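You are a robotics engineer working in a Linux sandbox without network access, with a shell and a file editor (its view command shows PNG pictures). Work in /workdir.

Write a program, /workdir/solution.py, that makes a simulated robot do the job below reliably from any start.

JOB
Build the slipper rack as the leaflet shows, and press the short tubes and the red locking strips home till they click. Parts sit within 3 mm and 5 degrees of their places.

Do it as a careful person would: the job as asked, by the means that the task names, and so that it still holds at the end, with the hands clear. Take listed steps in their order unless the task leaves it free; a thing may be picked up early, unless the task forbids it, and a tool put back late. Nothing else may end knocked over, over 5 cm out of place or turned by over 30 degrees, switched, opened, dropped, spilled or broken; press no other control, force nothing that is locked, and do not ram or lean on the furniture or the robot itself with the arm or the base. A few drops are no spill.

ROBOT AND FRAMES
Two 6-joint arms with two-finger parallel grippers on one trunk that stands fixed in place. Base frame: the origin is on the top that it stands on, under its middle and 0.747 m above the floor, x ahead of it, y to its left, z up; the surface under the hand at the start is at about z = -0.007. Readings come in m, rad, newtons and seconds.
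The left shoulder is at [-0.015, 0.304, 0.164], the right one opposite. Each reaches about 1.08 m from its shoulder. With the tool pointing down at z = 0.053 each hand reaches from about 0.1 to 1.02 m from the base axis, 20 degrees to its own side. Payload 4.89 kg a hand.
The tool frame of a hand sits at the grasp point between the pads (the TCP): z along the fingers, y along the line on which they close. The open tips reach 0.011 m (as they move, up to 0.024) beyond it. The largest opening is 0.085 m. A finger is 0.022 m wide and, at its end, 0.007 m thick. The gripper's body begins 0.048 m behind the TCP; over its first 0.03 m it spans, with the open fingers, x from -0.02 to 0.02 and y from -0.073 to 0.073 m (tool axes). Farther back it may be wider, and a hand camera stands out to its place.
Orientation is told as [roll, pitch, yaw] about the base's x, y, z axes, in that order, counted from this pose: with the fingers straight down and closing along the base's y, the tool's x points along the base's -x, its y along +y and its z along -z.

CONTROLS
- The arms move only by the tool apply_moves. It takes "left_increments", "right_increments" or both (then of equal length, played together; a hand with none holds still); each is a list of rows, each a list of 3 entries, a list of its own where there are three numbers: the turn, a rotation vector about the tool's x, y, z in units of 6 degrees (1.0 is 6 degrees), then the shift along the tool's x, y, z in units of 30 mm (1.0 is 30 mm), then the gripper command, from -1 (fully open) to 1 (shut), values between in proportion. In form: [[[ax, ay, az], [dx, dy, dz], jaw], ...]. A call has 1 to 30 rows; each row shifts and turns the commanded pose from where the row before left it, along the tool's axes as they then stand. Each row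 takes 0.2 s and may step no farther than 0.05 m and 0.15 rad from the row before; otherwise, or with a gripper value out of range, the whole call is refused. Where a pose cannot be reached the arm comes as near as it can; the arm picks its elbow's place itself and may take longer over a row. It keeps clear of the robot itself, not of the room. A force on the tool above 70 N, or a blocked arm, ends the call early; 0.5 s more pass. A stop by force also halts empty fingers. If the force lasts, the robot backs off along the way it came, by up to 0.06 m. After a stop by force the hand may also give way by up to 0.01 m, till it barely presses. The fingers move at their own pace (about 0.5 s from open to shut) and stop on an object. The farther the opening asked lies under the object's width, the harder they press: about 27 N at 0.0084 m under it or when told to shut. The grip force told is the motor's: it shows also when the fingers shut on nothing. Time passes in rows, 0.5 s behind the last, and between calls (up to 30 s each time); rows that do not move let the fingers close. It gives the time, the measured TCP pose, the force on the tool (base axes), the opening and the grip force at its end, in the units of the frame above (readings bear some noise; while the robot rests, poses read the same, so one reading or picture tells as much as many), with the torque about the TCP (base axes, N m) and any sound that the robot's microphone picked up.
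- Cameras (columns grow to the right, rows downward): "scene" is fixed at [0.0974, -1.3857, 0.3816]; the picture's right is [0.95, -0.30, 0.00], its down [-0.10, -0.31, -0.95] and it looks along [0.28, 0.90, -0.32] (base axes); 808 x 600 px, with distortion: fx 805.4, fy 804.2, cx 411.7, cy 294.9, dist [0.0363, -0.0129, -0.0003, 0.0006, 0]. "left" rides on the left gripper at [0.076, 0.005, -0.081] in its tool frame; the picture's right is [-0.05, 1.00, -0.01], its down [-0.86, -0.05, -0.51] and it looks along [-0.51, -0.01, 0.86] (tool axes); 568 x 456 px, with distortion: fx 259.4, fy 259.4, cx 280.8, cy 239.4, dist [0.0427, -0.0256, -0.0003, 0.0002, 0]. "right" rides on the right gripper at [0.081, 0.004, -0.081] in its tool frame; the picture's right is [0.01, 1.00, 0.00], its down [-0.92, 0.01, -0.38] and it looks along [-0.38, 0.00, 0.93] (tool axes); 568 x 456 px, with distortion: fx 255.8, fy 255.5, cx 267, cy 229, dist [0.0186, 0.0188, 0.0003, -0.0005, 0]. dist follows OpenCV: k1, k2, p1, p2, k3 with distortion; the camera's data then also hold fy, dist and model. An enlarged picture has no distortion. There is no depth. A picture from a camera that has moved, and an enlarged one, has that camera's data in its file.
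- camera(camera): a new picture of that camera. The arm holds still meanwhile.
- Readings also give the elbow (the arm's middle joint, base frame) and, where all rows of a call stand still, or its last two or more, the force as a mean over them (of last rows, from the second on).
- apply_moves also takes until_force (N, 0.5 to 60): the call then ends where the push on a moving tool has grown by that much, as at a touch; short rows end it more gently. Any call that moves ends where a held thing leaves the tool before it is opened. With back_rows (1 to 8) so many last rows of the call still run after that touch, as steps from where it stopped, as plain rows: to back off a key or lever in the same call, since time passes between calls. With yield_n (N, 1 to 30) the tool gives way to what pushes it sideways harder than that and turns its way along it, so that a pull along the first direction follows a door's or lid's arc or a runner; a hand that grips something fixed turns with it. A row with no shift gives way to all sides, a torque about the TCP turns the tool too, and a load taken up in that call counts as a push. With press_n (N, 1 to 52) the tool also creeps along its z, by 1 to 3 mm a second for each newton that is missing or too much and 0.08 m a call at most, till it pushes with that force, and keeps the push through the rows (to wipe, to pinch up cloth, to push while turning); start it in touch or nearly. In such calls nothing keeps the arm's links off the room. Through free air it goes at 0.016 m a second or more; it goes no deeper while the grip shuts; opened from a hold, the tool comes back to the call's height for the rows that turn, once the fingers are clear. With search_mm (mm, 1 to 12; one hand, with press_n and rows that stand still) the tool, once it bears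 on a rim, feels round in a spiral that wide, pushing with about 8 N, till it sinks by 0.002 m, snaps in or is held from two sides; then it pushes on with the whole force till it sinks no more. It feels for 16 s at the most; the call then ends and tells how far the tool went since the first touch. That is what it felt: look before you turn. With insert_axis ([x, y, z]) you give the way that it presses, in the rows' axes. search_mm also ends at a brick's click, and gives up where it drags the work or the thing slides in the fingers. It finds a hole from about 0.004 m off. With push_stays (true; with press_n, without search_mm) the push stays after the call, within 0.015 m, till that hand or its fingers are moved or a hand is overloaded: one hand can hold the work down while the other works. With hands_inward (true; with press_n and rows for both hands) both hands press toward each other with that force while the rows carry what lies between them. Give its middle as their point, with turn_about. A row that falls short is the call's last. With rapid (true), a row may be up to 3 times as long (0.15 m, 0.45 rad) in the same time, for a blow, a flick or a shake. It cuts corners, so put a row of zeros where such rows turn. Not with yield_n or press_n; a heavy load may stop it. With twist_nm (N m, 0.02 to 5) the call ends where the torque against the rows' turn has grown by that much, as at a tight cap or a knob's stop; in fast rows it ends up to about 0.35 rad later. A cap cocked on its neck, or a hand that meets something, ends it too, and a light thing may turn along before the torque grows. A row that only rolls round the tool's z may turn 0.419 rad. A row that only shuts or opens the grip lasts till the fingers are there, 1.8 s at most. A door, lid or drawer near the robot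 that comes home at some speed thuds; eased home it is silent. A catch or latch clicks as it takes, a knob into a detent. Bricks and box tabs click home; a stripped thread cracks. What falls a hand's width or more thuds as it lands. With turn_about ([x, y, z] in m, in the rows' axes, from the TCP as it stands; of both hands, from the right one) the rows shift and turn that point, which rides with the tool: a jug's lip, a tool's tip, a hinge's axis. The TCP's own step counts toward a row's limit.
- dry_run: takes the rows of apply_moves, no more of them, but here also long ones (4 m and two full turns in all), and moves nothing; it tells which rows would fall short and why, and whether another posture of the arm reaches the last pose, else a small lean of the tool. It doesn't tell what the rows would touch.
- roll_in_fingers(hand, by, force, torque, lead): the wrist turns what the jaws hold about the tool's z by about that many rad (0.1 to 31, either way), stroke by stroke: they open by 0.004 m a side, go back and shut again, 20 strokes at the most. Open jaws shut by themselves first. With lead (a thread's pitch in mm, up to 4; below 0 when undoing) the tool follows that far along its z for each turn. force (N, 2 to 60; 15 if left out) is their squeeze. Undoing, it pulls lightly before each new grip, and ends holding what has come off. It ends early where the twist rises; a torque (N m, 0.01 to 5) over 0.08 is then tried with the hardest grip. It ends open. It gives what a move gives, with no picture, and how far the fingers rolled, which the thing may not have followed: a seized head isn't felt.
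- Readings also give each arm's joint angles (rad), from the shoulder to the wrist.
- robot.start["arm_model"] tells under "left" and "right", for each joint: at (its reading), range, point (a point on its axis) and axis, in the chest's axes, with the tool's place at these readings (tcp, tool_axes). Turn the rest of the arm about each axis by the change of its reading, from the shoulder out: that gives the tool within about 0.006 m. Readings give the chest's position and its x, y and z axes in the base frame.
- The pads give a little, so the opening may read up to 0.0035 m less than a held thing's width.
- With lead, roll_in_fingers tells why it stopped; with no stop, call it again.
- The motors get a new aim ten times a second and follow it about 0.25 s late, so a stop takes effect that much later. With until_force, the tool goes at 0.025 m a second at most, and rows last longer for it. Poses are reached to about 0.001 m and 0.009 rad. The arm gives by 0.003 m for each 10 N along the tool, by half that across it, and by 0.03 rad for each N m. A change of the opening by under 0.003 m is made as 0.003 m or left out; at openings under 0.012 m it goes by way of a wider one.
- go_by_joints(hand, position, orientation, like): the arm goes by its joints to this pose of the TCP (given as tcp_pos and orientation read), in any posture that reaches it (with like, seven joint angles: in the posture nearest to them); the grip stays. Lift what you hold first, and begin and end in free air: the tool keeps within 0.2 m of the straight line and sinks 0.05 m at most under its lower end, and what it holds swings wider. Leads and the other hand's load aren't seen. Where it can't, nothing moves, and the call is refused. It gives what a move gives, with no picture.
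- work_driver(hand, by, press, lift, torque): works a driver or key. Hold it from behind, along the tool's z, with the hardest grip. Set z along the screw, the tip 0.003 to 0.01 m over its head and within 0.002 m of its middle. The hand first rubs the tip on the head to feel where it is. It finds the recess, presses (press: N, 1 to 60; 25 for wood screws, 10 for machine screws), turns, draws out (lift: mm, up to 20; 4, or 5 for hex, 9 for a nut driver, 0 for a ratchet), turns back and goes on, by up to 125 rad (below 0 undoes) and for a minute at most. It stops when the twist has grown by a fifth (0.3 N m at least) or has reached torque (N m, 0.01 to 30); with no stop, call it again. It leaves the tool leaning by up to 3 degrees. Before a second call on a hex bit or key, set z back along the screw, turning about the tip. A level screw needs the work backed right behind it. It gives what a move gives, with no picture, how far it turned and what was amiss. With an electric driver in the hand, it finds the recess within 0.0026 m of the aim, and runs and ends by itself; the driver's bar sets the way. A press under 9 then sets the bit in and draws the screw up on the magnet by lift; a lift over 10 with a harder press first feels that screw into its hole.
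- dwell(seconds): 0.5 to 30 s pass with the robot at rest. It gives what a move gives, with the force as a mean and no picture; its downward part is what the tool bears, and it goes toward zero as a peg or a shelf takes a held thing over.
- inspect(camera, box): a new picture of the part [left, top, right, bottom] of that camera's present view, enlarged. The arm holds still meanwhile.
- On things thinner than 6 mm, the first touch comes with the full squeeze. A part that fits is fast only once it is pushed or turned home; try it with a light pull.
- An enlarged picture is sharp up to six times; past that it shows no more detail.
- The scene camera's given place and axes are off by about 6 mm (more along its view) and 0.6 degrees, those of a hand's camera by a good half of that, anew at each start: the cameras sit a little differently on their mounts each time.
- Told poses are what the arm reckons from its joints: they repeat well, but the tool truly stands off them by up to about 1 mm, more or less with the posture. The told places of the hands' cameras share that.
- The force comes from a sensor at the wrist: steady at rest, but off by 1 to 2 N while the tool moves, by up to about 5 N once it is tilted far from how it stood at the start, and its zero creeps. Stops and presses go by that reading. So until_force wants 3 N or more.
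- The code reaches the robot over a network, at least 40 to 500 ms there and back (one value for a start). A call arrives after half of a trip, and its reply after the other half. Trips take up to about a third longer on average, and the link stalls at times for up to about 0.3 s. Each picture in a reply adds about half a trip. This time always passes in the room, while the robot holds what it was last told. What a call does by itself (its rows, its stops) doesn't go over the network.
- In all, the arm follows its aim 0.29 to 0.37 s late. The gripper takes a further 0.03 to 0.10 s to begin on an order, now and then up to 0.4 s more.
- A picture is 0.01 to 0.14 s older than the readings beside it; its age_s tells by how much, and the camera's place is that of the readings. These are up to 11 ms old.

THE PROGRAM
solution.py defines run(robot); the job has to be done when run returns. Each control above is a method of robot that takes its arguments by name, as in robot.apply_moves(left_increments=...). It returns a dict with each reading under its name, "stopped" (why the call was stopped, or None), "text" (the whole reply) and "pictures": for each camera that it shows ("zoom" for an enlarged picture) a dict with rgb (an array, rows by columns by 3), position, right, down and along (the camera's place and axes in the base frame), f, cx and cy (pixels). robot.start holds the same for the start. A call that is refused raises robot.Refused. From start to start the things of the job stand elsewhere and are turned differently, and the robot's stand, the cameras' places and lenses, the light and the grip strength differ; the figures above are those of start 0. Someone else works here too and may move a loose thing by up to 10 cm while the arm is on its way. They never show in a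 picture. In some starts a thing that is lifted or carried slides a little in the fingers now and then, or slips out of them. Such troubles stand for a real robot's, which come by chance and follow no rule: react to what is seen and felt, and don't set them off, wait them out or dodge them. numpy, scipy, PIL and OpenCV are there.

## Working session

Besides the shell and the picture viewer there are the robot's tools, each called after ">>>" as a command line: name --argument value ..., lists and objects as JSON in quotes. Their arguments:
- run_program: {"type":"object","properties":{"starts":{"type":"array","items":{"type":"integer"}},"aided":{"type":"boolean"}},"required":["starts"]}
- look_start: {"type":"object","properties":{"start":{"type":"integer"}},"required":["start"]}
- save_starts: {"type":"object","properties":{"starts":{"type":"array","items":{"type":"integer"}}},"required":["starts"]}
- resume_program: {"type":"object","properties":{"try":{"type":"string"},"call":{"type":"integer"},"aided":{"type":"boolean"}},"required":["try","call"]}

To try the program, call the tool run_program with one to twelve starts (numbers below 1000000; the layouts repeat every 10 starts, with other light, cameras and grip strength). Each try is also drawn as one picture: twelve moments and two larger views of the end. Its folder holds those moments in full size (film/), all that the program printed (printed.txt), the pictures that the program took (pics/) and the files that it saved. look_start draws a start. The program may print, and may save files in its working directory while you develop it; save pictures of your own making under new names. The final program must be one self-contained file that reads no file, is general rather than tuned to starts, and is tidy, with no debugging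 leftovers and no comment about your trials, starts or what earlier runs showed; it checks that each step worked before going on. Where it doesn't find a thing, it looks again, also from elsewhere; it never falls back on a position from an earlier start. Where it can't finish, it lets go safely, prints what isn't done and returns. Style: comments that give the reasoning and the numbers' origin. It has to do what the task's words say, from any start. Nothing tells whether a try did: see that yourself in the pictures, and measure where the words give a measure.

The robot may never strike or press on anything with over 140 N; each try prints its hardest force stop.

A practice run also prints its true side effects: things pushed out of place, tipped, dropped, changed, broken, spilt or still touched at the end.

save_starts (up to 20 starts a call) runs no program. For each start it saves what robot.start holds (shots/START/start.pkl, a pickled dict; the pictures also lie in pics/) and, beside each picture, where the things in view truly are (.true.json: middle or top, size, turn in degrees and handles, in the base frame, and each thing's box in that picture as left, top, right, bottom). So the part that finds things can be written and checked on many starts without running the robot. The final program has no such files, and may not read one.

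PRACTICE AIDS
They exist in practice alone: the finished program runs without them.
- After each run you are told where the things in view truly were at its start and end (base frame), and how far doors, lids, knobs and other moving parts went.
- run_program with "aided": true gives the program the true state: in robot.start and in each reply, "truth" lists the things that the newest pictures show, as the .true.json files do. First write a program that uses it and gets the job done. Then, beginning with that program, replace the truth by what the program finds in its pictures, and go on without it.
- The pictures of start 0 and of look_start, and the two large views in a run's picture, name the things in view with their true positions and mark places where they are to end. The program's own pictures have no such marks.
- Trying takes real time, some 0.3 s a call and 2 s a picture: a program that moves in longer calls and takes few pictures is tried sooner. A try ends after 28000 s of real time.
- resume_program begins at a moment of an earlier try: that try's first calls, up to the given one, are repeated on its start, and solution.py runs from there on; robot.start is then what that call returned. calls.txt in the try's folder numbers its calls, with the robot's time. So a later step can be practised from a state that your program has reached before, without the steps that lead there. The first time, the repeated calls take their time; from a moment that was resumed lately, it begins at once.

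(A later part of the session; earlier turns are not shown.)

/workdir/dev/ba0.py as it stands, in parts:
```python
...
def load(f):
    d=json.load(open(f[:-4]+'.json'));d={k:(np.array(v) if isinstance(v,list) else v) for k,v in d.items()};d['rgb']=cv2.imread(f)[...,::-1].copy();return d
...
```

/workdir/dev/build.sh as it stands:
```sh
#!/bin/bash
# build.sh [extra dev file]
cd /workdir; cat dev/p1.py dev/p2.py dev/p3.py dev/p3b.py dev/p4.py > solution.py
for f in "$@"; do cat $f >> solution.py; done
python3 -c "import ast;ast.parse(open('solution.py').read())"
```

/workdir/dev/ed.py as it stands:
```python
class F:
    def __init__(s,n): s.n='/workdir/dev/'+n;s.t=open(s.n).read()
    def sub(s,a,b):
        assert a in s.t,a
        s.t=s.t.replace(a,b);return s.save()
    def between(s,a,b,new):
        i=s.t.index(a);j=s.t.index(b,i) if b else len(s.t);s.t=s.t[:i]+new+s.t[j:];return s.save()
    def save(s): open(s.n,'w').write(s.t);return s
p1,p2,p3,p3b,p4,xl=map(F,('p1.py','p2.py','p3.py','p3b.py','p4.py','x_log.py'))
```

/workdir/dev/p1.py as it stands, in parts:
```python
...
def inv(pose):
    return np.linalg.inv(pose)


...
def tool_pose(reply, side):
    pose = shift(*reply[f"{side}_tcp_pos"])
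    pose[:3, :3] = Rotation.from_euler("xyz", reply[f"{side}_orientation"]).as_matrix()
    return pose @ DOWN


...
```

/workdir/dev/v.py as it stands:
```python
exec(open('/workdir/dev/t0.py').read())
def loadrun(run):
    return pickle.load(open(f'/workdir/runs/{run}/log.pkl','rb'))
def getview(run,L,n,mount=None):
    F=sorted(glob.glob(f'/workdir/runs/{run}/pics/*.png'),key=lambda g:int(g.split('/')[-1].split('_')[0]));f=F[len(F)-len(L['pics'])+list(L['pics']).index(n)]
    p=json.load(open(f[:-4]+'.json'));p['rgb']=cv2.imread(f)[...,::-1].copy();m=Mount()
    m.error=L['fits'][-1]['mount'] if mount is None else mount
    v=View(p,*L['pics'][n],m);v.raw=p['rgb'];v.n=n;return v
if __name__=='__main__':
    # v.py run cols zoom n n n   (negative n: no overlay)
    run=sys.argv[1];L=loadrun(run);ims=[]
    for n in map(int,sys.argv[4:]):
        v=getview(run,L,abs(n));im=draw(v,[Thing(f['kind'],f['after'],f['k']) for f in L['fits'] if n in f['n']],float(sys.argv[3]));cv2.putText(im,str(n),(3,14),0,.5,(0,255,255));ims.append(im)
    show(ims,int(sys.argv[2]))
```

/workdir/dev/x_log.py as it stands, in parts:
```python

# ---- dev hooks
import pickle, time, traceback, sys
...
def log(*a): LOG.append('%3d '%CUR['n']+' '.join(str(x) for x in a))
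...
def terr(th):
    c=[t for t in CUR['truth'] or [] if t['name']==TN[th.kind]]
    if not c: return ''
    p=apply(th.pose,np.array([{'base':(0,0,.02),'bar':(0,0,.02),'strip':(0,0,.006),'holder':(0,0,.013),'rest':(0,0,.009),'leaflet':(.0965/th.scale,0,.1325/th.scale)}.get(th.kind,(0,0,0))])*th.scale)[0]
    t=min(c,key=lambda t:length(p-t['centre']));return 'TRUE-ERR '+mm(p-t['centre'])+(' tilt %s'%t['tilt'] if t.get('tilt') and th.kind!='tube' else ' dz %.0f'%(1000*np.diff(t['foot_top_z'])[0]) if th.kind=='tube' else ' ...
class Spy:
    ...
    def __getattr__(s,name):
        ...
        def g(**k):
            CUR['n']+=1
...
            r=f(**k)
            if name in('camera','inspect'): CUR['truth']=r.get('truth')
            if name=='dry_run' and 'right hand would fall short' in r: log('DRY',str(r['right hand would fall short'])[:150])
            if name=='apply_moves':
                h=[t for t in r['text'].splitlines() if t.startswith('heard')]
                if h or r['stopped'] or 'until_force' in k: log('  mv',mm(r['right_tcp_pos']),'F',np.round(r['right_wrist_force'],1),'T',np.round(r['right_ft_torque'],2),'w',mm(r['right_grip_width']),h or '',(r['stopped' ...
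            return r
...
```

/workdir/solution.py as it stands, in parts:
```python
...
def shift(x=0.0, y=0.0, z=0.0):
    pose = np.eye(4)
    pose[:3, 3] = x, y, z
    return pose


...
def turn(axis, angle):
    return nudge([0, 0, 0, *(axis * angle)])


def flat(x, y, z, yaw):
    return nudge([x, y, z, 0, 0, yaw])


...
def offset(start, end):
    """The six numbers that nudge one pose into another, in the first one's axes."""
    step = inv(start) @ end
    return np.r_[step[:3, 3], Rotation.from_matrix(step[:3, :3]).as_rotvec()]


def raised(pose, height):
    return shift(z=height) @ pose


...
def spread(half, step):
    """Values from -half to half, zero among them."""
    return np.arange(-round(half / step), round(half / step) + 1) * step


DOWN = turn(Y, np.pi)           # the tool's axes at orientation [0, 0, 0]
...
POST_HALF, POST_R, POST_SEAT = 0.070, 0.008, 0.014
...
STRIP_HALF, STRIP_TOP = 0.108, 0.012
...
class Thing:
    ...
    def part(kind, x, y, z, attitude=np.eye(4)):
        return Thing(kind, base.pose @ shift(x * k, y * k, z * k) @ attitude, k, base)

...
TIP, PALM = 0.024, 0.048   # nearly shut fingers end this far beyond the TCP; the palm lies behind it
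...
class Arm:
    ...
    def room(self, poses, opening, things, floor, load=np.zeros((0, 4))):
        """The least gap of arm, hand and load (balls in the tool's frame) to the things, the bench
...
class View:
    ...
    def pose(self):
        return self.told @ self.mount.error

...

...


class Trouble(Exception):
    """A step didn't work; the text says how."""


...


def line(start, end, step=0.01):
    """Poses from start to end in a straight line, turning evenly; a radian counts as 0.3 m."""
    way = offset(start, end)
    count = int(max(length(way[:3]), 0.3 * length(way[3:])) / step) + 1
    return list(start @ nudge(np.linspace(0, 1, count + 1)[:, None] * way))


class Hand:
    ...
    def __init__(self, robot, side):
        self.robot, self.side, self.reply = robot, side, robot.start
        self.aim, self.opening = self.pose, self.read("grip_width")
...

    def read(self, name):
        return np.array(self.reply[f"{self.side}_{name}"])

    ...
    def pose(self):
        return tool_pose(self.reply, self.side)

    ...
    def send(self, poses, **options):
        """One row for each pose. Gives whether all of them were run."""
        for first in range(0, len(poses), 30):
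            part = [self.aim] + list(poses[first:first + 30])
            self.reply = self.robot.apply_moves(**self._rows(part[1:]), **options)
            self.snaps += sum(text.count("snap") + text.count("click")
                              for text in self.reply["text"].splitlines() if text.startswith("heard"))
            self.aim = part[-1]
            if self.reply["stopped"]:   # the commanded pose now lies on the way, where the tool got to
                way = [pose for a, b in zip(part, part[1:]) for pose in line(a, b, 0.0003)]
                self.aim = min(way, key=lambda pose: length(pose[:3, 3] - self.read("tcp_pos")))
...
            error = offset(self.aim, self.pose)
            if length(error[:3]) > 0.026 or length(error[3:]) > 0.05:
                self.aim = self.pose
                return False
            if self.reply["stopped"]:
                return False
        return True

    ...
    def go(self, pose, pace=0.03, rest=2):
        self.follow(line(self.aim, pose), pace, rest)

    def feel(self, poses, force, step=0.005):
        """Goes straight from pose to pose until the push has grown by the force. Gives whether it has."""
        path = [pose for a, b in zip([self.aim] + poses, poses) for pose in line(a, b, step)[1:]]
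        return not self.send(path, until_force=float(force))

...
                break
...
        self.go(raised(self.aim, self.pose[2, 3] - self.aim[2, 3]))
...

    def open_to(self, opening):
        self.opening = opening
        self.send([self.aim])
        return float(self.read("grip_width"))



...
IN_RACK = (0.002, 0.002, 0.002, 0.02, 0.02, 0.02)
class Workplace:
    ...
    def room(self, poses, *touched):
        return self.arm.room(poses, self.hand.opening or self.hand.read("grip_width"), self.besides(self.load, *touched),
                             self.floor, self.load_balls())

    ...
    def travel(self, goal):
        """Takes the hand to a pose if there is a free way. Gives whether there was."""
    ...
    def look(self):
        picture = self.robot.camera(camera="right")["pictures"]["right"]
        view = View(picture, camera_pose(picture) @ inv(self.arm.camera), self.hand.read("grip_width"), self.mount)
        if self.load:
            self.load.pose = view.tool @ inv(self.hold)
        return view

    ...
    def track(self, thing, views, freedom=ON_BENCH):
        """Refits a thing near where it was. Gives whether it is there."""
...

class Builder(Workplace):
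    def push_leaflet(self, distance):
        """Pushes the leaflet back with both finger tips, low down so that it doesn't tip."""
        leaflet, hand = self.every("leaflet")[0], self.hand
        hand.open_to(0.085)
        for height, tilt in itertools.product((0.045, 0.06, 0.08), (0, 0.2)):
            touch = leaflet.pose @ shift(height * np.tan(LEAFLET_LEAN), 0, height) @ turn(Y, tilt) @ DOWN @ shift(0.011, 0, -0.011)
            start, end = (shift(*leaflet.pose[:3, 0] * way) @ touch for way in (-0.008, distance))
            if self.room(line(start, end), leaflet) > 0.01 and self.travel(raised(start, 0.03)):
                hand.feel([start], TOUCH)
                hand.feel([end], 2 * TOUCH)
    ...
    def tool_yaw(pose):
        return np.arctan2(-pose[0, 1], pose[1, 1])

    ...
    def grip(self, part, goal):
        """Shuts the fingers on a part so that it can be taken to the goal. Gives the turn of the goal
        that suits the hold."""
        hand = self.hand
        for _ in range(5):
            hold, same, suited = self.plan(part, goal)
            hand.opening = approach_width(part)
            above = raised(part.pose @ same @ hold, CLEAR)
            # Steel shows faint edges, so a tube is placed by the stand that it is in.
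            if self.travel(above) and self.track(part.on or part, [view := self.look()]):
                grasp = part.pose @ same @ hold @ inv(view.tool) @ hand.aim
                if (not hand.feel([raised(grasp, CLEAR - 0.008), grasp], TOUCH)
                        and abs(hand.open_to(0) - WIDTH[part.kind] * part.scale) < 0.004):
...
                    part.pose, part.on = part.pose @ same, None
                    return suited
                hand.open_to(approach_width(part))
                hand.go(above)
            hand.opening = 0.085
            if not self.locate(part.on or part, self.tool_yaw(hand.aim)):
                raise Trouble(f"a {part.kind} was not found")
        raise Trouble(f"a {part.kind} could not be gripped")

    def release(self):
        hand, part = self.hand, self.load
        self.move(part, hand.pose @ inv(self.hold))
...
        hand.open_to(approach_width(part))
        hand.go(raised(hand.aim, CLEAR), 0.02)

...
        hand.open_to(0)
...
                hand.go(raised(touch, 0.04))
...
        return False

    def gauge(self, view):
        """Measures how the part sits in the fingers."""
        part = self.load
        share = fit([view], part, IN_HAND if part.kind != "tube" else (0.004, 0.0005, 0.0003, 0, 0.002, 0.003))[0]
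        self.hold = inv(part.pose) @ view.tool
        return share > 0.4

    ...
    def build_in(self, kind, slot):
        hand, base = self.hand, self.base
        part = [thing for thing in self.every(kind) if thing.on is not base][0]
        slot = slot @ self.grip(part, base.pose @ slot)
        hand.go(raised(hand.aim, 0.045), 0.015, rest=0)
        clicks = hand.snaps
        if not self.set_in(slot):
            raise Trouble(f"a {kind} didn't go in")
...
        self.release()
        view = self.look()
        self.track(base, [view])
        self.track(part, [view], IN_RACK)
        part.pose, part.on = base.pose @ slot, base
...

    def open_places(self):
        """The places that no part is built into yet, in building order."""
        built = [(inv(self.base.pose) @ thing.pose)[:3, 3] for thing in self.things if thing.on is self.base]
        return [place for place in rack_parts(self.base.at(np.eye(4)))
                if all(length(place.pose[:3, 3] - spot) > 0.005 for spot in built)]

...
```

```bash
cd /workdir
cat > tmp/e.py <<'E'
exec(open('/workdir/dev/ed.py').read())
p3.sub('''def line(start''','''class Dropped(Trouble):
    """The part has slipped out of the fingers."""


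def line(start''')
p3.sub('''        self.snaps = 0
''','''        self.snaps = 0       # clicks heard so far
        self.holds = False   # whether a part should be between the fingers
''')
p3.sub('''            error = offset(self.aim, self.pose)
''','''            if self.holds and self.read("grip_width") < 0.004:   # the thinnest part reads 0.008 at least
                self.holds = False
                raise Dropped("a part slipped out of the fingers")
            error = offset(self.aim, self.pose)
''')
p3.between('''    def relax(self)''','''    def open_to''','''    def press(self):
        """Pushes straight down, harder and harder, till something clicks or the hand sinks away, as when
        the grip slips. Gives whether it clicked."""
        snaps, top = self.snaps, self.pose[2, 3]
        for _ in range(9):
            force = self.read("wrist_force")
            if self.snaps > snaps or force[2] > PRESS - 3 or self.pose[2, 3] < top - 0.005:
                break
            # The arm gives by 0.3 mm a newton along the tool, and by half that across it.
            self.send(line(self.aim, shift(*0.00015 * force[:2], -0.0003 * min(PRESS - force[2], 15)) @ self.aim, 0.002)[1:])
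        self.go(raised(self.aim, self.pose[2, 3] - self.aim[2, 3]))
        return self.snaps > snaps

''')
p3.sub('''class Trouble''','''TOUCH = 8    # N; well over the sensor's 2 N of error in motion, well under what makes the grip slip
PRESS = 63   # N; clicks take up to about 49 N, and the arm stops by itself at 70 N


class Trouble''')
p4.between('''TOUCH = 8  ''','''\n\nclass Builder''','')
p4.between('''    def press(self, clicks)''','''    def gauge''','''    def press_on(self, spot):
        """Presses on a spot with the tips of the shut fingers. Gives whether something clicked."""
        hand, yaw = self.hand, self.tool_yaw(self.hand.aim)
        hand.open_to(0)
        for tilt, spin in itertools.product((0, 0.2, -0.2), sorted(spread(np.pi, np.pi / 8), key=abs)):
            touch = flat(*spot, yaw + spin) @ DOWN @ turn(Y, tilt) @ shift(z=-TIP)
            if self.room([raised(touch, 0.006)]) > 0.003 and self.travel(raised(touch, 0.02)):
                hand.feel([raised(touch, -0.005)], TOUCH, 0.003)
                clicked = hand.press()
                hand.go(raised(touch, 0.04))
                return clicked
        return False

''')
p4.sub('''                    self.load, self.hold = part, hold
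''','''                    self.load, self.hold, hand.holds = part, hold, True
''')
p4.sub('''        self.load = None
        hand.open_to(approach''','''        self.load, hand.holds = None, False
        hand.open_to(approach''')
p4.between('''        if kind == "post" and not self.press''','''    def open_places''','''        if kind == "post" and hand.snaps == clicks:
            hand.press()
        self.release()
        view = self.look()
        self.track(base, [view])
        self.track(part, [view], IN_RACK)
        part.pose, part.on = base.pose @ slot, base
        if kind in ("post", "strip") and hand.snaps == clicks:
            self.press_on(part.pose[:3, 3] + Z * part.scale * (POST_HALF if kind == "post" else STRIP_TOP))
            if hand.snaps == clicks:
                raise Trouble(f"a {kind} didn't click")

''')
xl.sub('''            CUR['n']+=1
''','''            CUR['n']+=1
            if CUR['n']>750: raise RuntimeError('call cap')
''')
xl.sub('''(r['stopped'] or '')[:60])''','''(r['stopped'] or '').replace('stopped in row','row').replace('(right hand)','').replace('the force on the tool changed','F')[:(20 if 'force on' in (r['stopped'] or '') else 200)])''')
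E
python3 tmp/e.py; dev/build.sh dev/x_log.py; grep -n "while" solution.py; sed -n '/^CLEAR/,/def push_leaflet/p' solution.py; rm -rf runs/012_start1/pics
```

```text
CLEAR = 0.07   # this far over a grasp, the fingers are clear of the part and the camera sees it


class Builder(Workplace):
    def push_leaflet(self, distance):
```

>>> run_program --starts '[5,6,7,8]' --aided true

```text
start 5: the program crashed; ended at 0 s after 0 calls; force stops 0; side effects: none; picture: runs/013_start5/film.png
truly, at the start (base frame, m): slipper rack base middle [0.281, -0.409, 0.01], turned -94.0 degrees; side bar middle [0.269, -0.696, 0.011], turned -95.0 degrees; side bar middle [0.259, -0.752, 0.011], turned -92.0 degrees; long tube middle [0.423, -0.061, 0.008], turned -169.0 degrees; long tube middle [0.43, -0.1, 0.008], turned -169.0 degrees; long tube middle [0.438, -0.139, 0.008], turned -169.0 degrees; long tube middle [0.446, -0.177, 0.008], turned -169.0 degrees; long tube middle [0.453, -0.216, 0.008], turned -169.0 degrees; short tube middle [0.21, -0.631, 0.062], turned 15.0 degrees; short tube middle [0.254, -0.632, 0.062], turned 161.0 degrees; short tube middle [0.297, -0.633, 0.062], turned 117.0 degrees; short tube middle [0.34, -0.633, 0.062], turned -53.0 degrees; locking strip middle [0.295, -0.811, -0.003], turned -97.0 degrees; locking strip middle [0.199, -0.864, -0.003], turned -100.0 degrees; washing-up liquid middle [0.519, -0.903, 0.104], turned 42.0 degrees; tube rest middle [0.438, -0.139, 0.0], turned -79.0 degrees
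truly, at the end (base frame, m): slipper rack base middle [0.281, -0.409, 0.01], turned -94.0 degrees; side bar middle [0.269, -0.696, 0.011], turned -95.0 degrees; side bar middle [0.259, -0.752, 0.011], turned -92.0 degrees; long tube middle [0.423, -0.061, 0.008], turned -169.0 degrees; long tube middle [0.43, -0.1, 0.008], turned -169.0 degrees; long tube middle [0.438, -0.139, 0.008], turned -169.0 degrees; long tube middle [0.446, -0.177, 0.008], turned -169.0 degrees; long tube middle [0.453, -0.216, 0.008], turned -169.0 degrees; short tube middle [0.21, -0.631, 0.062], turned 15.0 degrees; short tube middle [0.254, -0.632, 0.062], turned 161.0 degrees; short tube middle [0.297, -0.633, 0.062], turned 117.0 degrees; short tube middle [0.34, -0.633, 0.062], turned -53.0 degrees; locking strip middle [0.295, -0.811, -0.003], turned -97.0 degrees; locking strip middle [0.199, -0.864, -0.003], turned -100.0 degrees; washing-up liquid middle [0.519, -0.903, 0.104], turned 42.0 degrees; tube rest middle [0.438, -0.139, 0.0], turned -79.0 degrees
Traceback (most recent call last):
  File "solution.py", line 1269, in <module>
    for _n in ('push_leaflet','make_room','build_in','set_in','press'): wrap(Builder,_n)
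                                                                        ~~~~^^^^^^^^^^^^
  File "solution.py", line 1255, in wrap
    f=getattr(cls,name)
AttributeError: type object 'Builder' has no attribute 'press'

start 6: the program crashed; ended at 0 s after 0 calls; force stops 0; side effects: none; picture: runs/013_start6/film.png
truly, at the start (base frame, m): slipper rack base middle [0.307, -0.337, 0.015], turned -96.0 degrees; side bar middle [0.324, -0.601, 0.015], turned -91.0 degrees; side bar middle [0.283, -0.653, 0.015], turned -89.0 degrees; long tube middle [0.382, 0.03, 0.012], turned 169.0 degrees; long tube middle [0.374, -0.01, 0.012], turned 169.0 degrees; long tube middle [0.366, -0.052, 0.012], turned 169.0 degrees; long tube middle [0.359, -0.09, 0.012], turned 169.0 degrees; long tube middle [0.351, -0.13, 0.012], turned 169.0 degrees; short tube middle [0.213, -0.535, 0.068], turned -134.0 degrees; short tube middle [0.257, -0.539, 0.068], turned 93.0 degrees; short tube middle [0.302, -0.543, 0.068], turned -131.0 degrees; short tube middle [0.346, -0.547, 0.068], turned -134.0 degrees; locking strip middle [0.273, -0.71, 0.001], turned -84.0 degrees; locking strip middle [0.23, -0.798, 0.001], turned -78.0 degrees; kitchen roll middle [0.351, -0.953, 0.11], turned 29.0 degrees; tube rest middle [0.366, -0.051, 0.004], turned -101.0 degrees
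truly, at the end (base frame, m): slipper rack base middle [0.307, -0.337, 0.015], turned -96.0 degrees; side bar middle [0.324, -0.601, 0.015], turned -91.0 degrees; side bar middle [0.283, -0.653, 0.015], turned -89.0 degrees; long tube middle [0.382, 0.03, 0.012], turned 169.0 degrees; long tube middle [0.374, -0.01, 0.012], turned 169.0 degrees; long tube middle [0.366, -0.052, 0.012], turned 169.0 degrees; long tube middle [0.359, -0.09, 0.012], turned 169.0 degrees; long tube middle [0.351, -0.13, 0.012], turned 169.0 degrees; short tube middle [0.213, -0.535, 0.068], turned -134.0 degrees; short tube middle [0.257, -0.539, 0.068], turned 93.0 degrees; short tube middle [0.302, -0.543, 0.068], turned -131.0 degrees; short tube middle [0.346, -0.547, 0.068], turned -134.0 degrees; locking strip middle [0.273, -0.71, 0.001], turned -84.0 degrees; locking strip middle [0.23, -0.798, 0.001], turned -78.0 degrees; kitchen roll middle [0.351, -0.953, 0.11], turned 29.0 degrees; tube rest middle [0.366, -0.051, 0.004], turned -101.0 degrees
Traceback (most recent call last):
  File "solution.py", line 1269, in <module>
    for _n in ('push_leaflet','make_room','build_in','set_in','press'): wrap(Builder,_n)
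                                                                        ~~~~^^^^^^^^^^^^
  File "solution.py", line 1255, in wrap
    f=getattr(cls,name)
AttributeError: type object 'Builder' has no attribute 'press'

start 7: the program crashed; ended at 0 s after 0 calls; force stops 0; side effects: none; picture: runs/013_start7/film.png
truly, at the start (base frame, m): slipper rack base middle [0.318, -0.366, 0.014], turned -76.0 degrees; side bar middle [0.363, -0.641, 0.014], turned -90.0 degrees; side bar middle [0.389, -0.689, 0.014], turned -88.0 degrees; long tube middle [0.245, 0.02, 0.012], turned -179.0 degrees; long tube middle [0.245, -0.019, 0.012], turned -179.0 degrees; long tube middle [0.246, -0.059, 0.012], turned -179.0 degrees; long tube middle [0.247, -0.097, 0.012], turned -179.0 degrees; long tube middle [0.248, -0.136, 0.012], turned -179.0 degrees; short tube middle [0.281, -0.587, 0.065], turned -9.0 degrees; short tube middle [0.324, -0.585, 0.065], turned 167.0 degrees; short tube middle [0.366, -0.583, 0.065], turned -26.0 degrees; short tube middle [0.409, -0.582, 0.065], turned 24.0 degrees; locking strip middle [0.314, -0.747, 0.001], turned -91.0 degrees; locking strip middle [0.35, -0.866, 0.001], turned -125.0 degrees; shine brush middle [0.318, 0.099, 0.018], turned 9.0 degrees; tube holder middle [0.345, -0.584, 0.007], turned -88.0 degrees
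truly, at the end (base frame, m): slipper rack base middle [0.318, -0.366, 0.014], turned -76.0 degrees; side bar middle [0.363, -0.641, 0.014], turned -90.0 degrees; side bar middle [0.389, -0.689, 0.014], turned -88.0 degrees; long tube middle [0.245, 0.02, 0.012], turned -179.0 degrees; long tube middle [0.245, -0.019, 0.012], turned -179.0 degrees; long tube middle [0.246, -0.059, 0.012], turned -179.0 degrees; long tube middle [0.247, -0.097, 0.012], turned -179.0 degrees; long tube middle [0.248, -0.136, 0.012], turned -179.0 degrees; short tube middle [0.281, -0.587, 0.065], turned -9.0 degrees; short tube middle [0.324, -0.585, 0.065], turned 167.0 degrees; short tube middle [0.366, -0.583, 0.065], turned -26.0 degrees; short tube middle [0.409, -0.582, 0.065], turned 24.0 degrees; locking strip middle [0.314, -0.747, 0.001], turned -91.0 degrees; locking strip middle [0.35, -0.866, 0.001], turned -125.0 degrees; shine brush middle [0.318, 0.099, 0.018], turned 9.0 degrees; tube holder middle [0.345, -0.584, 0.007], turned -88.0 degrees
Traceback (most recent call last):
  File "solution.py", line 1269, in <module>
    for _n in ('push_leaflet','make_room','build_in','set_in','press'): wrap(Builder,_n)
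                                                                        ~~~~^^^^^^^^^^^^
  File "solution.py", line 1255, in wrap
    f=getattr(cls,name)
AttributeError: type object 'Builder' has no attribute 'press'

start 8: the program crashed; ended at 0 s after 0 calls; force stops 0; side effects: none; picture: runs/013_start8/film.png
truly, at the start (base frame, m): slipper rack base middle [0.257, -0.381, 0.016], turned -95.0 degrees; side bar middle [0.199, -0.659, 0.016], turned -92.0 degrees; side bar middle [0.217, -0.714, 0.016], turned -95.0 degrees; long tube middle [0.382, -0.001, 0.014], turned 177.0 degrees; long tube middle [0.38, -0.043, 0.014], turned 177.0 degrees; long tube middle [0.378, -0.087, 0.014], turned 177.0 degrees; long tube middle [0.376, -0.131, 0.014], turned 177.0 degrees; long tube middle [0.374, -0.174, 0.014], turned 177.0 degrees; short tube middle [0.135, -0.588, 0.073], turned 70.0 degrees; short tube middle [0.182, -0.59, 0.073], turned -53.0 degrees; short tube middle [0.23, -0.593, 0.073], turned 42.0 degrees; short tube middle [0.278, -0.596, 0.073], turned -115.0 degrees; locking strip middle [0.12, -0.757, 0.001], turned -95.0 degrees; locking strip middle [0.192, -0.851, 0.001], turned -68.0 degrees; kitchen roll middle [0.354, -0.968, 0.11], turned -165.0 degrees; tube rest middle [0.378, -0.088, 0.005], turned -93.0 degrees
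truly, at the end (base frame, m): slipper rack base middle [0.257, -0.381, 0.016], turned -95.0 degrees; side bar middle [0.199, -0.659, 0.016], turned -92.0 degrees; side bar middle [0.217, -0.714, 0.016], turned -95.0 degrees; long tube middle [0.382, -0.001, 0.014], turned 177.0 degrees; long tube middle [0.38, -0.043, 0.014], turned 177.0 degrees; long tube middle [0.378, -0.087, 0.014], turned 177.0 degrees; long tube middle [0.376, -0.131, 0.014], turned 177.0 degrees; long tube middle [0.374, -0.174, 0.014], turned 177.0 degrees; short tube middle [0.135, -0.588, 0.073], turned 70.0 degrees; short tube middle [0.182, -0.59, 0.073], turned -53.0 degrees; short tube middle [0.23, -0.593, 0.073], turned 42.0 degrees; short tube middle [0.278, -0.596, 0.073], turned -115.0 degrees; locking strip middle [0.12, -0.757, 0.001], turned -95.0 degrees; locking strip middle [0.192, -0.851, 0.001], turned -68.0 degrees; kitchen roll middle [0.354, -0.968, 0.11], turned -165.0 degrees; tube rest middle [0.378, -0.088, 0.005], turned -93.0 degrees
Traceback (most recent call last):
  File "solution.py", line 1269, in <module>
    for _n in ('push_leaflet','make_room','build_in','set_in','press'): wrap(Builder,_n)
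                                                                        ~~~~^^^^^^^^^^^^
  File "solution.py", line 1255, in wrap
    f=getattr(cls,name)
AttributeError: type object 'Builder' has no attribute 'press'
```

```bash
cd /workdir; sed -i "s/'set_in','press')/'set_in','press_on')/" dev/x_log.py; sed -i 's|^python3 -c.*|python3 -B -c "import runpy;runpy.run_path(\\"solution.py\\")" \&\& python3 dev/lint.py|' dev/build.sh
cat > dev/lint.py <<'E'
# undefined globals / attributes never defined, unused definitions
import ast,builtins,re,sys
src=open('/workdir/solution.py').read();main=src.split('# ---- dev hooks')[0];t=ast.parse(main)
defs=set(dir(builtins));attrs=set();used=set()
for n in ast.walk(t):
    if isinstance(n,(ast.FunctionDef,ast.ClassDef)): defs.add(n.name);attrs.add(n.name)
    elif isinstance(n,ast.Name): (defs if isinstance(n.ctx,ast.Store) else used).add(n.id)
    elif isinstance(n,ast.arg): defs.add(n.arg)
    elif isinstance(n,ast.alias): defs.add(n.asname or n.name)
    elif isinstance(n,ast.ExceptHandler): defs.add(n.name)
    elif isinstance(n,ast.Attribute) and isinstance(n.ctx,ast.Store): attrs.add(n.attr)
if used-defs: print('UNDEFINED',used-defs)
a={m for m in re.findall(r'\b(?:self|hand|arm|view|part|thing|base)\.(\w+)',re.sub(r'""".*?"""','',main,flags=re.S))}-attrs
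if a: print('NO ATTR',a)
top=[x.id for n in t.body if isinstance(n,ast.Assign) for x in ast.walk(n.targets[0]) if isinstance(x,ast.Name)]+[n.name for n in ast.walk(t) if isinstance(n,(ast.FunctionDef,ast.ClassDef))]
u=[x for x in top if len(re.findall(r'\b'+x+r'\b',main))<2 and not x.startswith('__')]
if u: print('unused',u)
l=[i+1 for i,s in enumerate(main.splitlines()) if len(s)>120]
print('lines',main.count('\n'),'long',l)
E
dev/build.sh dev/x_log.py
```

```text
NO ATTR {'append'}
unused ['PALM', 'best_near']
lines 1211 long [96, 478, 577, 605, 723, 878, 978, 1028, 1134]
```

>>> run_program --starts '[25,26]' --aided true

```text
start 25: the program ran to its end; ended at 536 s after 285 calls; force stops 0; side effects: rack strip is still touched; picture: runs/014_start25/film.png
truly, at the start (base frame, m): slipper rack base middle [0.281, -0.409, 0.01], turned -94.0 degrees; side bar middle [0.269, -0.696, 0.011], turned -95.0 degrees; side bar middle [0.259, -0.752, 0.011], turned -92.0 degrees; long tube middle [0.423, -0.061, 0.008], turned -169.0 degrees; long tube middle [0.43, -0.1, 0.008], turned -169.0 degrees; long tube middle [0.438, -0.139, 0.008], turned -169.0 degrees; long tube middle [0.446, -0.177, 0.008], turned -169.0 degrees; long tube middle [0.453, -0.216, 0.008], turned -169.0 degrees; short tube middle [0.21, -0.631, 0.062], turned 15.0 degrees; short tube middle [0.254, -0.632, 0.062], turned 161.0 degrees; short tube middle [0.297, -0.633, 0.062], turned 117.0 degrees; short tube middle [0.34, -0.633, 0.062], turned -53.0 degrees; locking strip middle [0.295, -0.811, -0.003], turned -97.0 degrees; locking strip middle [0.199, -0.864, -0.003], turned -100.0 degrees; leaflet middle [0.521, -0.556, 0.124], turned -89.0 degrees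; tube holder middle [0.275, -0.632, 0.004], turned -91.0 degrees
truly, at the end (base frame, m): slipper rack base middle [0.369, -0.439, 0.01], turned -94.0 degrees; side bar middle [0.361, -0.568, 0.138], turned 86.0 degrees; side bar middle [0.377, -0.309, 0.138], turned -94.0 degrees; long tube middle [0.305, -0.434, 0.145], turned -93.0 degrees; long tube middle [0.337, -0.436, 0.145], turned -94.0 degrees; long tube middle [0.369, -0.438, 0.145], turned 86.0 degrees; long tube middle [0.401, -0.44, 0.145], turned -94.0 degrees; long tube middle [0.432, -0.442, 0.145], turned -93.0 degrees; short tube middle [0.466, -0.315, 0.071], turned 12.0 degrees; short tube middle [0.449, -0.574, 0.071], turned -156.0 degrees; short tube middle [0.288, -0.304, 0.071], turned -42.0 degrees; short tube middle [0.271, -0.562, 0.071], turned 146.0 degrees; locking strip middle [0.377, -0.309, 0.157], turned -94.0 degrees; locking strip middle [0.357, -0.567, 0.174], turned 86.0 degrees; tube holder middle [0.275, -0.633, 0.004], turned -91.0 degrees; leaflet middle [0.561, -0.556, 0.124], turned -89.0 degrees
truly, parts that move: brown mailer left inner wall turns from 90 (shut) to 0 (open) degrees: 0 at the start, 0 to 0 on the way, 0 at the end; brown mailer left lid wing turns from 90 (shut) to 0 (open) degrees: 0 at the start, 0 to 0 on the way, 0 at the end; brown mailer left back ear turns from 90 (shut) to 0 (open) degrees: 0 at the start, 0 to 0 on the way, 0 at the end
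Not done: a strip didn't go in
calls 285 real 465s

start 26: the program ran to its end; ended at 134 s after 72 calls; force stops 0; side effects: rack post is still touched; picture: runs/014_start26/film.png
truly, at the start (base frame, m): slipper rack base middle [0.307, -0.337, 0.015], turned -96.0 degrees; side bar middle [0.324, -0.601, 0.015], turned -91.0 degrees; side bar middle [0.283, -0.653, 0.015], turned -89.0 degrees; long tube middle [0.382, 0.03, 0.012], turned 169.0 degrees; long tube middle [0.374, -0.01, 0.012], turned 169.0 degrees; long tube middle [0.366, -0.052, 0.012], turned 169.0 degrees; long tube middle [0.359, -0.09, 0.012], turned 169.0 degrees; long tube middle [0.351, -0.13, 0.012], turned 169.0 degrees; short tube middle [0.213, -0.535, 0.068], turned -134.0 degrees; short tube middle [0.257, -0.539, 0.068], turned 93.0 degrees; short tube middle [0.302, -0.543, 0.068], turned -131.0 degrees; short tube middle [0.346, -0.547, 0.068], turned -134.0 degrees; locking strip middle [0.273, -0.71, 0.001], turned -84.0 degrees; locking strip middle [0.23, -0.798, 0.001], turned -78.0 degrees; kitchen roll middle [0.351, -0.953, 0.11], turned 29.0 degrees; brown mailer left lid wing middle [0.253, -1.05, -0.003], turned to 0.0 degrees (shut 90.0, open 0.0)
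truly, at the end (base frame, m): slipper rack base middle [0.418, -0.342, 0.015], turned -96.0 degrees; side bar middle [0.324, -0.601, 0.015], turned -91.0 degrees; side bar middle [0.283, -0.653, 0.015], turned -89.0 degrees; long tube middle [0.382, 0.03, 0.012], turned 169.0 degrees; long tube middle [0.374, -0.01, 0.012], turned 169.0 degrees; long tube middle [0.366, -0.052, 0.012], turned 169.0 degrees; long tube middle [0.359, -0.09, 0.012], turned 169.0 degrees; long tube middle [0.351, -0.13, 0.012], turned 169.0 degrees; short tube middle [0.526, -0.217, 0.125], turned -23.0 degrees; short tube middle [0.346, -0.547, 0.068], turned -134.0 degrees; locking strip middle [0.273, -0.71, 0.001], turned -84.0 degrees; locking strip middle [0.23, -0.798, 0.001], turned -78.0 degrees; leaflet middle [0.615, -0.43, 0.128], turned -97.0 degrees; tube rest middle [0.366, -0.051, 0.004], turned -101.0 degrees; peg middle [0.391, 0.307, 0.007], turned -91.0 degrees; peg middle [0.389, 0.255, 0.007], turned -91.0 degrees
truly, parts that move: brown mailer left lid wing turns from 90 (shut) to 0 (open) degrees: 0 at the start, 0 to 0 on the way, 0 at the end
Not done: a post didn't go in
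calls 72 real 112s
```

```bash
cd /workdir; cat > dev/lg.py <<'E'
# lg.py run from to : compact log (of several track fits on one picture only the best is shown)
import sys,re
L=open(f'/workdir/runs/{sys.argv[1]}/log.txt').read().splitlines();a,b=int(sys.argv[2]),int(sys.argv[3]) if len(sys.argv)>3 else 9999
out=[]
for l in L:
    n=l.split()[0] if l.split() else ''
    if not n.isdigit() or not a<=int(n)<=b: continue
    l=re.sub(r' +',' ',l).replace('TRUE-ERR','E').replace('[ ','[').replace(' ]',']')
    m=re.match(r' ?(\d+ fit \w+ \w+) \[([\d.]+)',l)
    if m and out and out[-1][0]==m[1]:
        if float(m[2])>out[-1][1]: out[-1]=(m[1],float(m[2]),l)
    else: out.append((m[1],float(m[2]),l) if m else (None,0,re.sub(r' T \[.*?\]','',l)))
print('\n'.join(o[2][:230] for o in out))
E
python3 dev/lg.py 014_start25 255; echo; python3 dev/lg.py 014_start26 28
```

```text
257 fit track base [0.91] [-0.2 -0.3 0.9 1.4 -2.4 0.0] E [-0.1 -0.4 0.0] 
257 fit track strip [1.] [-0.1 -0.4 0.6 1.3 -7.0 -0.1] E [0.6 -0.9 -1.9] 
257 > build_in strip [0.0 -129.7 158.8]
259 hold [-23.5 0.0 25.5] stance [[-1.51, 0.46, 0.09, 0.0, 1.57, 1.81], [-0.93, 0.28, 0.25, 0.0, 1.57, -0.87]]
263 fit track strip [1.] [-0.9 1.6 -0.0 0.0 -0.0 0.4] E [-0.2 0.3 -1.0] 
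264 mv [222.2 -866.6 14.9] F [-0.1 0. -0.1] w [33.9] 
266 > set_in [0.0 -129.7 158.8]
270 fit gauge strip [1.] [0.9 -0.8 -0.3 0.3 6.5 1.1] E [1.3 -0.4 -1.7] tilt 1 prior [0.4 0.5 -1.3] tilt 1
270 fit track base [0.92] [-0.2 -0.7 0.5 -0.5 -0.7 -0.8] E [-0.3 -1.0 -0.3] 
273 fit gauge strip [1.] [-0.0 -0.0 -0.0 0.0 0.8 0.2] E [1.6 -1.1 -1.5] tilt 1 prior [1.6 -1.0 -1.5] tilt 1
273 fit track base [0.94] [0.1 -0.0 0.7 0.1 -0.7 -0.2] E [-0.2 -1.0 -0.1] 
276 fit gauge strip [1.] [-0.0 0.0 -0.0 -0.0 1.6 0.2] E [1.5 -1.0 -1.5] tilt 1 prior [1.6 -1.1 -1.5] tilt 1
276 fit track base [0.94] [0.0 0.1 0.7 -0.0 -0.8 0.0] E [-0.2 -1.0 -0.2] 
279 fit gauge strip [1.] [0.1 0.0 -0.1 0.0 0.2 0.1] E [1.8 -0.9 -1.4] tilt 1 prior [1.8 -0.9 -1.3] tilt 1
279 fit track base [0.95] [0.2 0.2 0.6 -0.1 -1.1 0.5] E [-0.1 -0.8 -0.3] 
282 fit gauge strip [1.] [-0.0 -0.0 -0.1 0.0 0.2 0.0] E [1.8 -0.9 -1.5] tilt 1 prior [1.8 -0.9 -1.4] tilt 1
282 fit track base [0.94] [-0.0 -0.1 0.7 -0.1 -0.8 0.0] E [-0.1 -0.9 -0.2] 
285 fit gauge strip [1.] [0.0 0.0 0.0 0.0 0.4 0.1] E [1.8 -0.9 -1.5] tilt 1 prior [1.8 -0.9 -1.5] tilt 1
285 fit track base [0.93] [0.0 0.1 0.6 -0.9 -1.2 -0.2] E [-0.1 -0.8 -0.2] 
285 FAILED set_in [0.0 -129.7 158.8]

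 31 mv [486.6 -397.5 51.8] F [0.8 -0.3 0.3] w [85.1] 
 32 mv [533.9 -403.4 52.7] F [-0.4 0.3 1.3] w [85.1] 
 35 hold [69.8 0.0 45.5] stance [[-0.19, 0.3, 0.12, -0.0, 1.57, -1.66], [-0.15, 0.41, 0.12, -0.0, 1.57, -1.62]]
 38 fit track base [0.95] [0.6 0.5 0.4 -0.9 4.7 -0.8] E [-0.1 0.1 0.7] 
 39 mv [376.7 -343.9 40.8] F [0.9 0.4 0.3] w [22.1] 
 41 mv [487.5 -348.6 41.0] F [0.3 -0.5 -0.1] w [17.3] 
 44 fit track base [0.91] [-4.3 -0.1 0.5 -1.1 4.5 -1.4] E [-0.2 1.0 0.8] 
 44 > build_in post [92.0 133.7 81.4]
 46 hold [41.8 0.0 0.0] stance [[-1.43, 0.14, 0.19, -0.0, 1.57, 2.58], [0.14, 0.49, 0.2, -0.0, 1.57, 2.21]]
 50 fit track holder [0.64] [-0.0 1.7 -0.0 0.0 0.0 -5.2] E [-0.2 1.6 0.5] 
 51 mv [212.3 -533.4 114.9] F [1.4 -0.2 -0.4] w [25.3] 
 53 > set_in [92.0 133.7 81.4]
 57 fit gauge post [0.78] [-1.9 -0.0 1.0 -0.0 12.2 -0.6] E [-0.4 -0.4 4.1] tilt 1 prior [-0.9 -1.2 5.9] tilt 1
 57 fit track base [0.99] [-0.9 -1.0 0.2 -0.5 0.1 0.5] E [-1.3 0.1 0.6] 
 60 fit gauge post [0.88] [-0.8 -0.0 -0.7 -0.0 7.4 -0.1] E [-0.6 -1.4 3.0] tilt 1 prior [-0.2 -0.8 3.8] tilt 1
 60 fit track base [0.97] [0.2 0.1 0.2 -0.3 0.4 0.4] E [-1.1 0.1 0.5] 
 63 fit gauge post [0.9] [-0.5 0.0 -0.5 -0.0 0.5 -0.3] E [-0.6 -1.2 2.2] tilt 2 prior [-0.3 -0.7 2.8] tilt 2
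 63 fit track base [0.98] [-0.1 -0.1 0.1 -0.9 0.1 -0.3] E [-1.3 0.1 0.4] 
 66 fit gauge post [0.78] [-0.9 -0.1 -0.5 -0.0 5.5 -0.3] E [-0.9 -1.6 1.5] tilt 2 prior [-0.6 -1.2 2.3] tilt 2
 66 fit track base [0.97] [-0.1 -0.0 0.1 -0.9 0.2 -0.1] E [-1.3 0.0 0.4] 
 69 fit gauge post [0.9] [-1.1 -0.1 -0.7 -0.0 3.8 0.2] E [-1.3 -2.3 0.2] tilt 2 prior [-0.9 -1.7 1.4] tilt 2
 69 fit track base [0.98] [0.1 -0.0 0.1 -0.4 0.1 -0.0] E [-1.3 -0.0 0.4] 
 72 fit gauge post [0.76] [0.2 -0.0 -0.4 0.0 2.3 0.5] E [-2.1 -3.0 0.8] tilt 2 prior [-1.8 -2.7 0.5] tilt 2
 72 fit track base [0.98] [-0.1 0.1 0.2 -0.7 0.6 0.2] E [-1.4 0.1 0.5] 
 72 FAILED set_in [92.0 133.7 81.4]
```

```bash
cd /workdir; cat > tmp/a.py <<'E'
exec(open('/workdir/dev/t0.py').read())
np.set_printoptions(precision=1,suppress=True,linewidth=200)
for run in ('014_start25','014_start26'):
    L=pickle.load(open(f'/workdir/runs/{run}/log.pkl','rb'))
    for n,s in L['state'].items():
        p=tool_pose(s['reply'],'right');a=s['hand']['aim']
        print(run,n,(p-a)[:3,3]*1000,offset(a,p)[3:]*1000)
    for f,g in zip(L['fits'],L['fits'][1:]):
        if f['who']=='gauge' and (run[-1]=='6' or f['n'][0]>260): print(f['n'],f['after'][:3,3]*1000,L['pics'][f['n'][0]][0][:3,3]*1000,L['pics'][f['n'][0]][0][:2,2]*1000,(inv(g['after'])@f['after'])[:3,3]*1000)
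E
python3 tmp/a.py; python3 dev/lg.py 014_start25 236 256
```

```text
014_start25 44 [-1.5 -0.4 -0.3] [-0.7  2.2  3.6]
014_start25 66 [-1.7 -0.9 -0.4] [ 1.   4.6 -0.1]
014_start25 85 [-1.8 -0.7 -0.2] [1.6 4.1 4.5]
014_start25 108 [-1.  -0.2 -0.5] [3.3 3.6 1.5]
014_start25 130 [-2.4  0.   0.2] [-4.3  0.9  1.5]
014_start25 147 [-1.2 -0.2 -0.3] [-3.3 -0.9  6.6]
014_start25 163 [-2.3 -0.3 -0. ] [6.5 2.4 4.7]
014_start25 179 [-1.9 -1.5 -0.5] [  3.2 -16.8   7.6]
014_start25 194 [-2.3 -0.8 -0.5] [  1.5 -25.2   7.9]
014_start25 210 [-0.3  0.3 -0.2] [0.3 6.1 6.2]
014_start25 225 [-0.9  0.1 -0.4] [  4.4 -12.3   7.4]
014_start25 241 [-0.5  0.5 -0.6] [  1.2 -15.8   9. ]
014_start25 257 [ 0.4 -0.4  0.4] [-16.1  -4.1  10.9]
[270] [ 359.3 -568.3  166.7] [ 334.9 -566.2  192.4] [ 4.3 15.5] [  -1.1 -128.7  175.7]
[273] [ 358.6 -568.   166.9] [ 334.2 -565.8  192.6] [ 4.2 16.1] [  -1.9 -128.3  175.8]
[276] [ 358.5 -567.9  166.8] [ 334.2 -565.8  192.6] [ 4.2 16.1] [  -2.  -128.4  175.8]
[279] [ 358.9 -567.8  166.9] [ 334.1 -565.7  192.5] [16.6 17.1] [  -1.8 -128.4  176. ]
[282] [ 358.9 -567.8  166.9] [ 334.1 -565.7  192.5] [16.6 17.1] [  -1.8 -128.3  175.9]
[285] [ 358.9 -567.8  166.9] [ 334.1 -565.7  192.5] [16.6 17.1] [  -1.7 -128.6  175.8]
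014_start26 44 [ 0.6 -0.2 -0.8] [-4.5  0.9  3.8]
[57] [ 525.6 -217.4  124.1] [ 525.4 -218.   167.7] [-6.  -4.9] [ 95.  135.4 128. ]
[60] [ 523.4 -219.4  125. ] [ 523.7 -219.1  169.5] [ -9.7 -12.1] [ 92.9 133.1 129. ]
[63] [ 523.4 -219.2  125.2] [ 524.2 -218.2  170.2] [-14.2 -19.9] [ 93.  133.3 129.4]
[66] [ 523.1 -219.6  124.5] [ 524.2 -218.2  170.3] [-14.2 -19.9] [ 92.8 133.  128.6]
[69] [ 522.7 -220.3  124.2] [ 524.2 -218.3  171.2] [-14.1 -19.5] [ 92.4 132.3 128.3]
[72] [ 523.9 -220.   125.8] [ 525.8 -217.4  172.5] [-18.6 -27.2] [ 93.6 132.5 129.8]
237 fit gauge tube [0.96] [-0.5 -0.7 -0.0 -0.0 -0.0 2.1] E [0.7 0.6 -0.9] dz 13 prior [0.1 1.1 -0.9] dz 13
237 fit track base [1.] [0.2 0.3 0.9 -4.2 2.6 -0.3] E [0.2 -0.0 0.1] 
238 mv [302.6 -482.9 159.7] F [-0.8 -0.2 0.3] w [10.9] row 19 : F by as muc
241 fit track base [0.98] [-0.4 0.0 1.0 -3.4 4.0 -0.0] E [-0.1 -0.0 0.1] 
241 fit track tube [0.93] [0.1 0.1 0.5 0.0 8.1 0.1] E [0.3 0.3 -0.8] dz 14 
241 > build_in strip [0.0 129.7 158.8]
243 hold [-23.5 0.0 25.5] stance [[-1.38, 0.42, 0.09, -0.0, 1.57, -1.26], [-0.07, 0.29, 0.25, -0.0, 1.57, -0.01]]
246 fit track strip [1.] [0.5 -0.2 -0.0 0.0 0.0 -0.2] E [0.9 -0.9 -1.0] 
247 mv [272.5 -808.3 15.1] F [-0.3 -0.1 0.4] w [34.9] 
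249 > set_in [0.0 129.7 158.8]
253 fit gauge strip [1.] [0.2 -0.6 -1.2 0.3 7.2 -1.1] E [1.5 -0.1 -2.4] tilt 1 prior [1.3 0.5 -1.2] tilt 1
253 fit track base [0.95] [0.3 0.1 0.6 0.5 -0.6 -1.7] E [0.1 -0.0 -0.3] 
254 mv [354.0 -307.3 175.5] F [-0.4 -0.2 0.] w [24.3] ['heard: snap'] row 11 : F by as muc
```

```bash
cd /workdir; cat dev/t0.py; python3 dev/v.py 014_start26 2 1.5 -57 72; grep -h "gauge post" runs/014_start25/log.txt runs/012_start3/log.txt runs/011*/log.txt | cut -c1-150
```

```text
import sys,pickle,time,json,glob
exec(open('/workdir/dev/p1.py').read());exec(open('/workdir/dev/p2.py').read())
np.set_printoptions(precision=4,suppress=True,linewidth=160)
def survey(n):
    d=pickle.load(open(f'/workdir/runs/009_start{n}/survey.pkl','rb'));m=Mount();vs=[]
    for e in d:
        p=dict(e['pic']);p['rgb']=cv2.imdecode(p['rgb'],1);v=View(p,e['tool'],e['opening'],m);v.raw=p['rgb'];v.name=e['name'];v.truth=e['truth'];vs.append(v)
    return vs
def truths(vs):
    out={}
    for v in vs:
        for t in v.truth: out[(t['name'],tuple(t.get('centre',t.get('top'))))]=t
    return list(out.values())
def draw(view,things,zoom=2,crop=None):
    im=cv2.resize(np.ascontiguousarray(view.raw[...,::-1]),None,fx=zoom,fy=zoom,interpolation=cv2.INTER_CUBIC);allp=[]
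    for th in things:
        p,d,u=outline(th,apply(inv(th.pose),view.eye[None]));px=view.project(apply(th.pose,p[u]));allp.append(px)
        for q in px: cv2.circle(im,tuple(int(v) for v in ((q+0.5)*zoom-0.5)*16),14,(255,0,255),-1,cv2.LINE_AA,4)
    if crop:
        a=np.vstack(allp);c=(a.min(0)+a.max(0))/2*zoom;im=cv2.getRectSubPix(im,(crop,crop),tuple(map(float,c)))
    return im
def show(ims,cols):
    h=max(i.shape[0] for i in ims);w=max(i.shape[1] for i in ims)
    ims=[np.pad(i,((0,h-i.shape[0]),(0,w-i.shape[1]),(0,0))) for i in ims]
    while len(ims)%cols: ims.append(ims[0]*0)
    cv2.imwrite('/workdir/tmp/a.png',np.vstack([np.hstack(ims[k:k+cols]) for k in range(0,len(ims),cols)]))
 57   fit gauge post [0.9] [1.1 -0.6 -0.2 -0.0 4.2 0.4] TRUE-ERR [-1.0 -0.1 -0.0] tilt 1 prior [-0.6 -0.6 -1.1] tilt 1
 77   fit gauge post [0.95] [0.4 -0.7 -0.9 -0.0 5.9 0.5] TRUE-ERR [-0.5 -1.0 -0.0] prior [0.6 -0.5 -0.4]
 97   fit gauge post [0.98] [-0.5 -0.6 -1.7 -0.0 12.5 -0.3] TRUE-ERR [-2.0 -0.5 -1.3] prior [-0.2 -0.5 -0.8]
100   fit gauge post [1.] [-0.7 -0.1 -0.9 -0.0 9.7 -0.8] TRUE-ERR [-3.1 -0.9 -2.5] tilt 1 prior [-2.2 -0.6 -1.8] tilt 1
121   fit gauge post [0.92] [0.6 -0.6 -0.6 -0.0 14.0 -0.1] TRUE-ERR [-0.8 -0.1 -0.2] prior [-0.1 -0.5 -0.8]
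 57   fit gauge post [0.93] [0.7 0.0 -0.2 0.0 -9.6 -0.9] TRUE-ERR [0.2 -0.3 -1.1] tilt 1 prior [0.4 -0.2 -1.8] tilt 1
 75   fit gauge post [0.88] [-0.5 -0.3 -0.6 -0.0 4.5 0.7] TRUE-ERR [-0.5 -1.7 -1.8] tilt 1 prior [-0.0 -1.3 -1.3] tilt 1
 94   fit gauge post [0.93] [-0.3 -0.1 -1.1 -0.0 13.3 0.3] TRUE-ERR [-0.8 -0.5 -0.4] prior [0.2 -0.1 -0.1]
110   fit gauge post [0.95] [-1.2 0.1 2.3 0.0 22.9 0.0] TRUE-ERR [-1.8 -1.6 -1.6] prior [-3.9 -2.5 -0.4]
113   fit gauge post [1.] [-0.0 0.0 0.1 0.0 2.1 -0.5] TRUE-ERR [-1.7 -1.9 -1.2] tilt 1 prior [-1.8 -1.9 -1.2] tilt 1
 56   fit gauge post [0.9] [0.8 -0.6 0.5 -0.0 1.3 0.2] TRUE-ERR [0.3 -0.7 -0.4] tilt 1 prior [0.0 -1.5 -1.2] tilt 1
 61   fit gauge post [0.91] [0.8 -0.1 -0.2 -0.0 3.7 -0.4] TRUE-ERR [0.3 -0.2 1.0] prior [0.4 -0.2 0.2]
 66   fit gauge post [0.93] [-0.0 -0.0 -0.1 0.0 -3.3 -0.5] TRUE-ERR [-0.2 0.1 0.6] prior [-0.1 0.1 0.6]
 69   fit gauge post [0.91] [0.2 -0.0 0.1 0.0 -1.3 -0.2] TRUE-ERR [0.5 0.4 1.4] prior [0.4 0.3 1.3]
 74   fit gauge post [0.93] [-0.2 -0.0 -0.1 -0.0 1.6 -0.1] TRUE-ERR [-0.1 -0.1 0.7] prior [-0.0 -0.1 0.9]
 79   fit gauge post [0.89] [-0.1 -0.0 -0.1 0.0 -2.4 -0.1] TRUE-ERR [0.3 0.5 0.8] prior [0.4 0.5 0.9]
```

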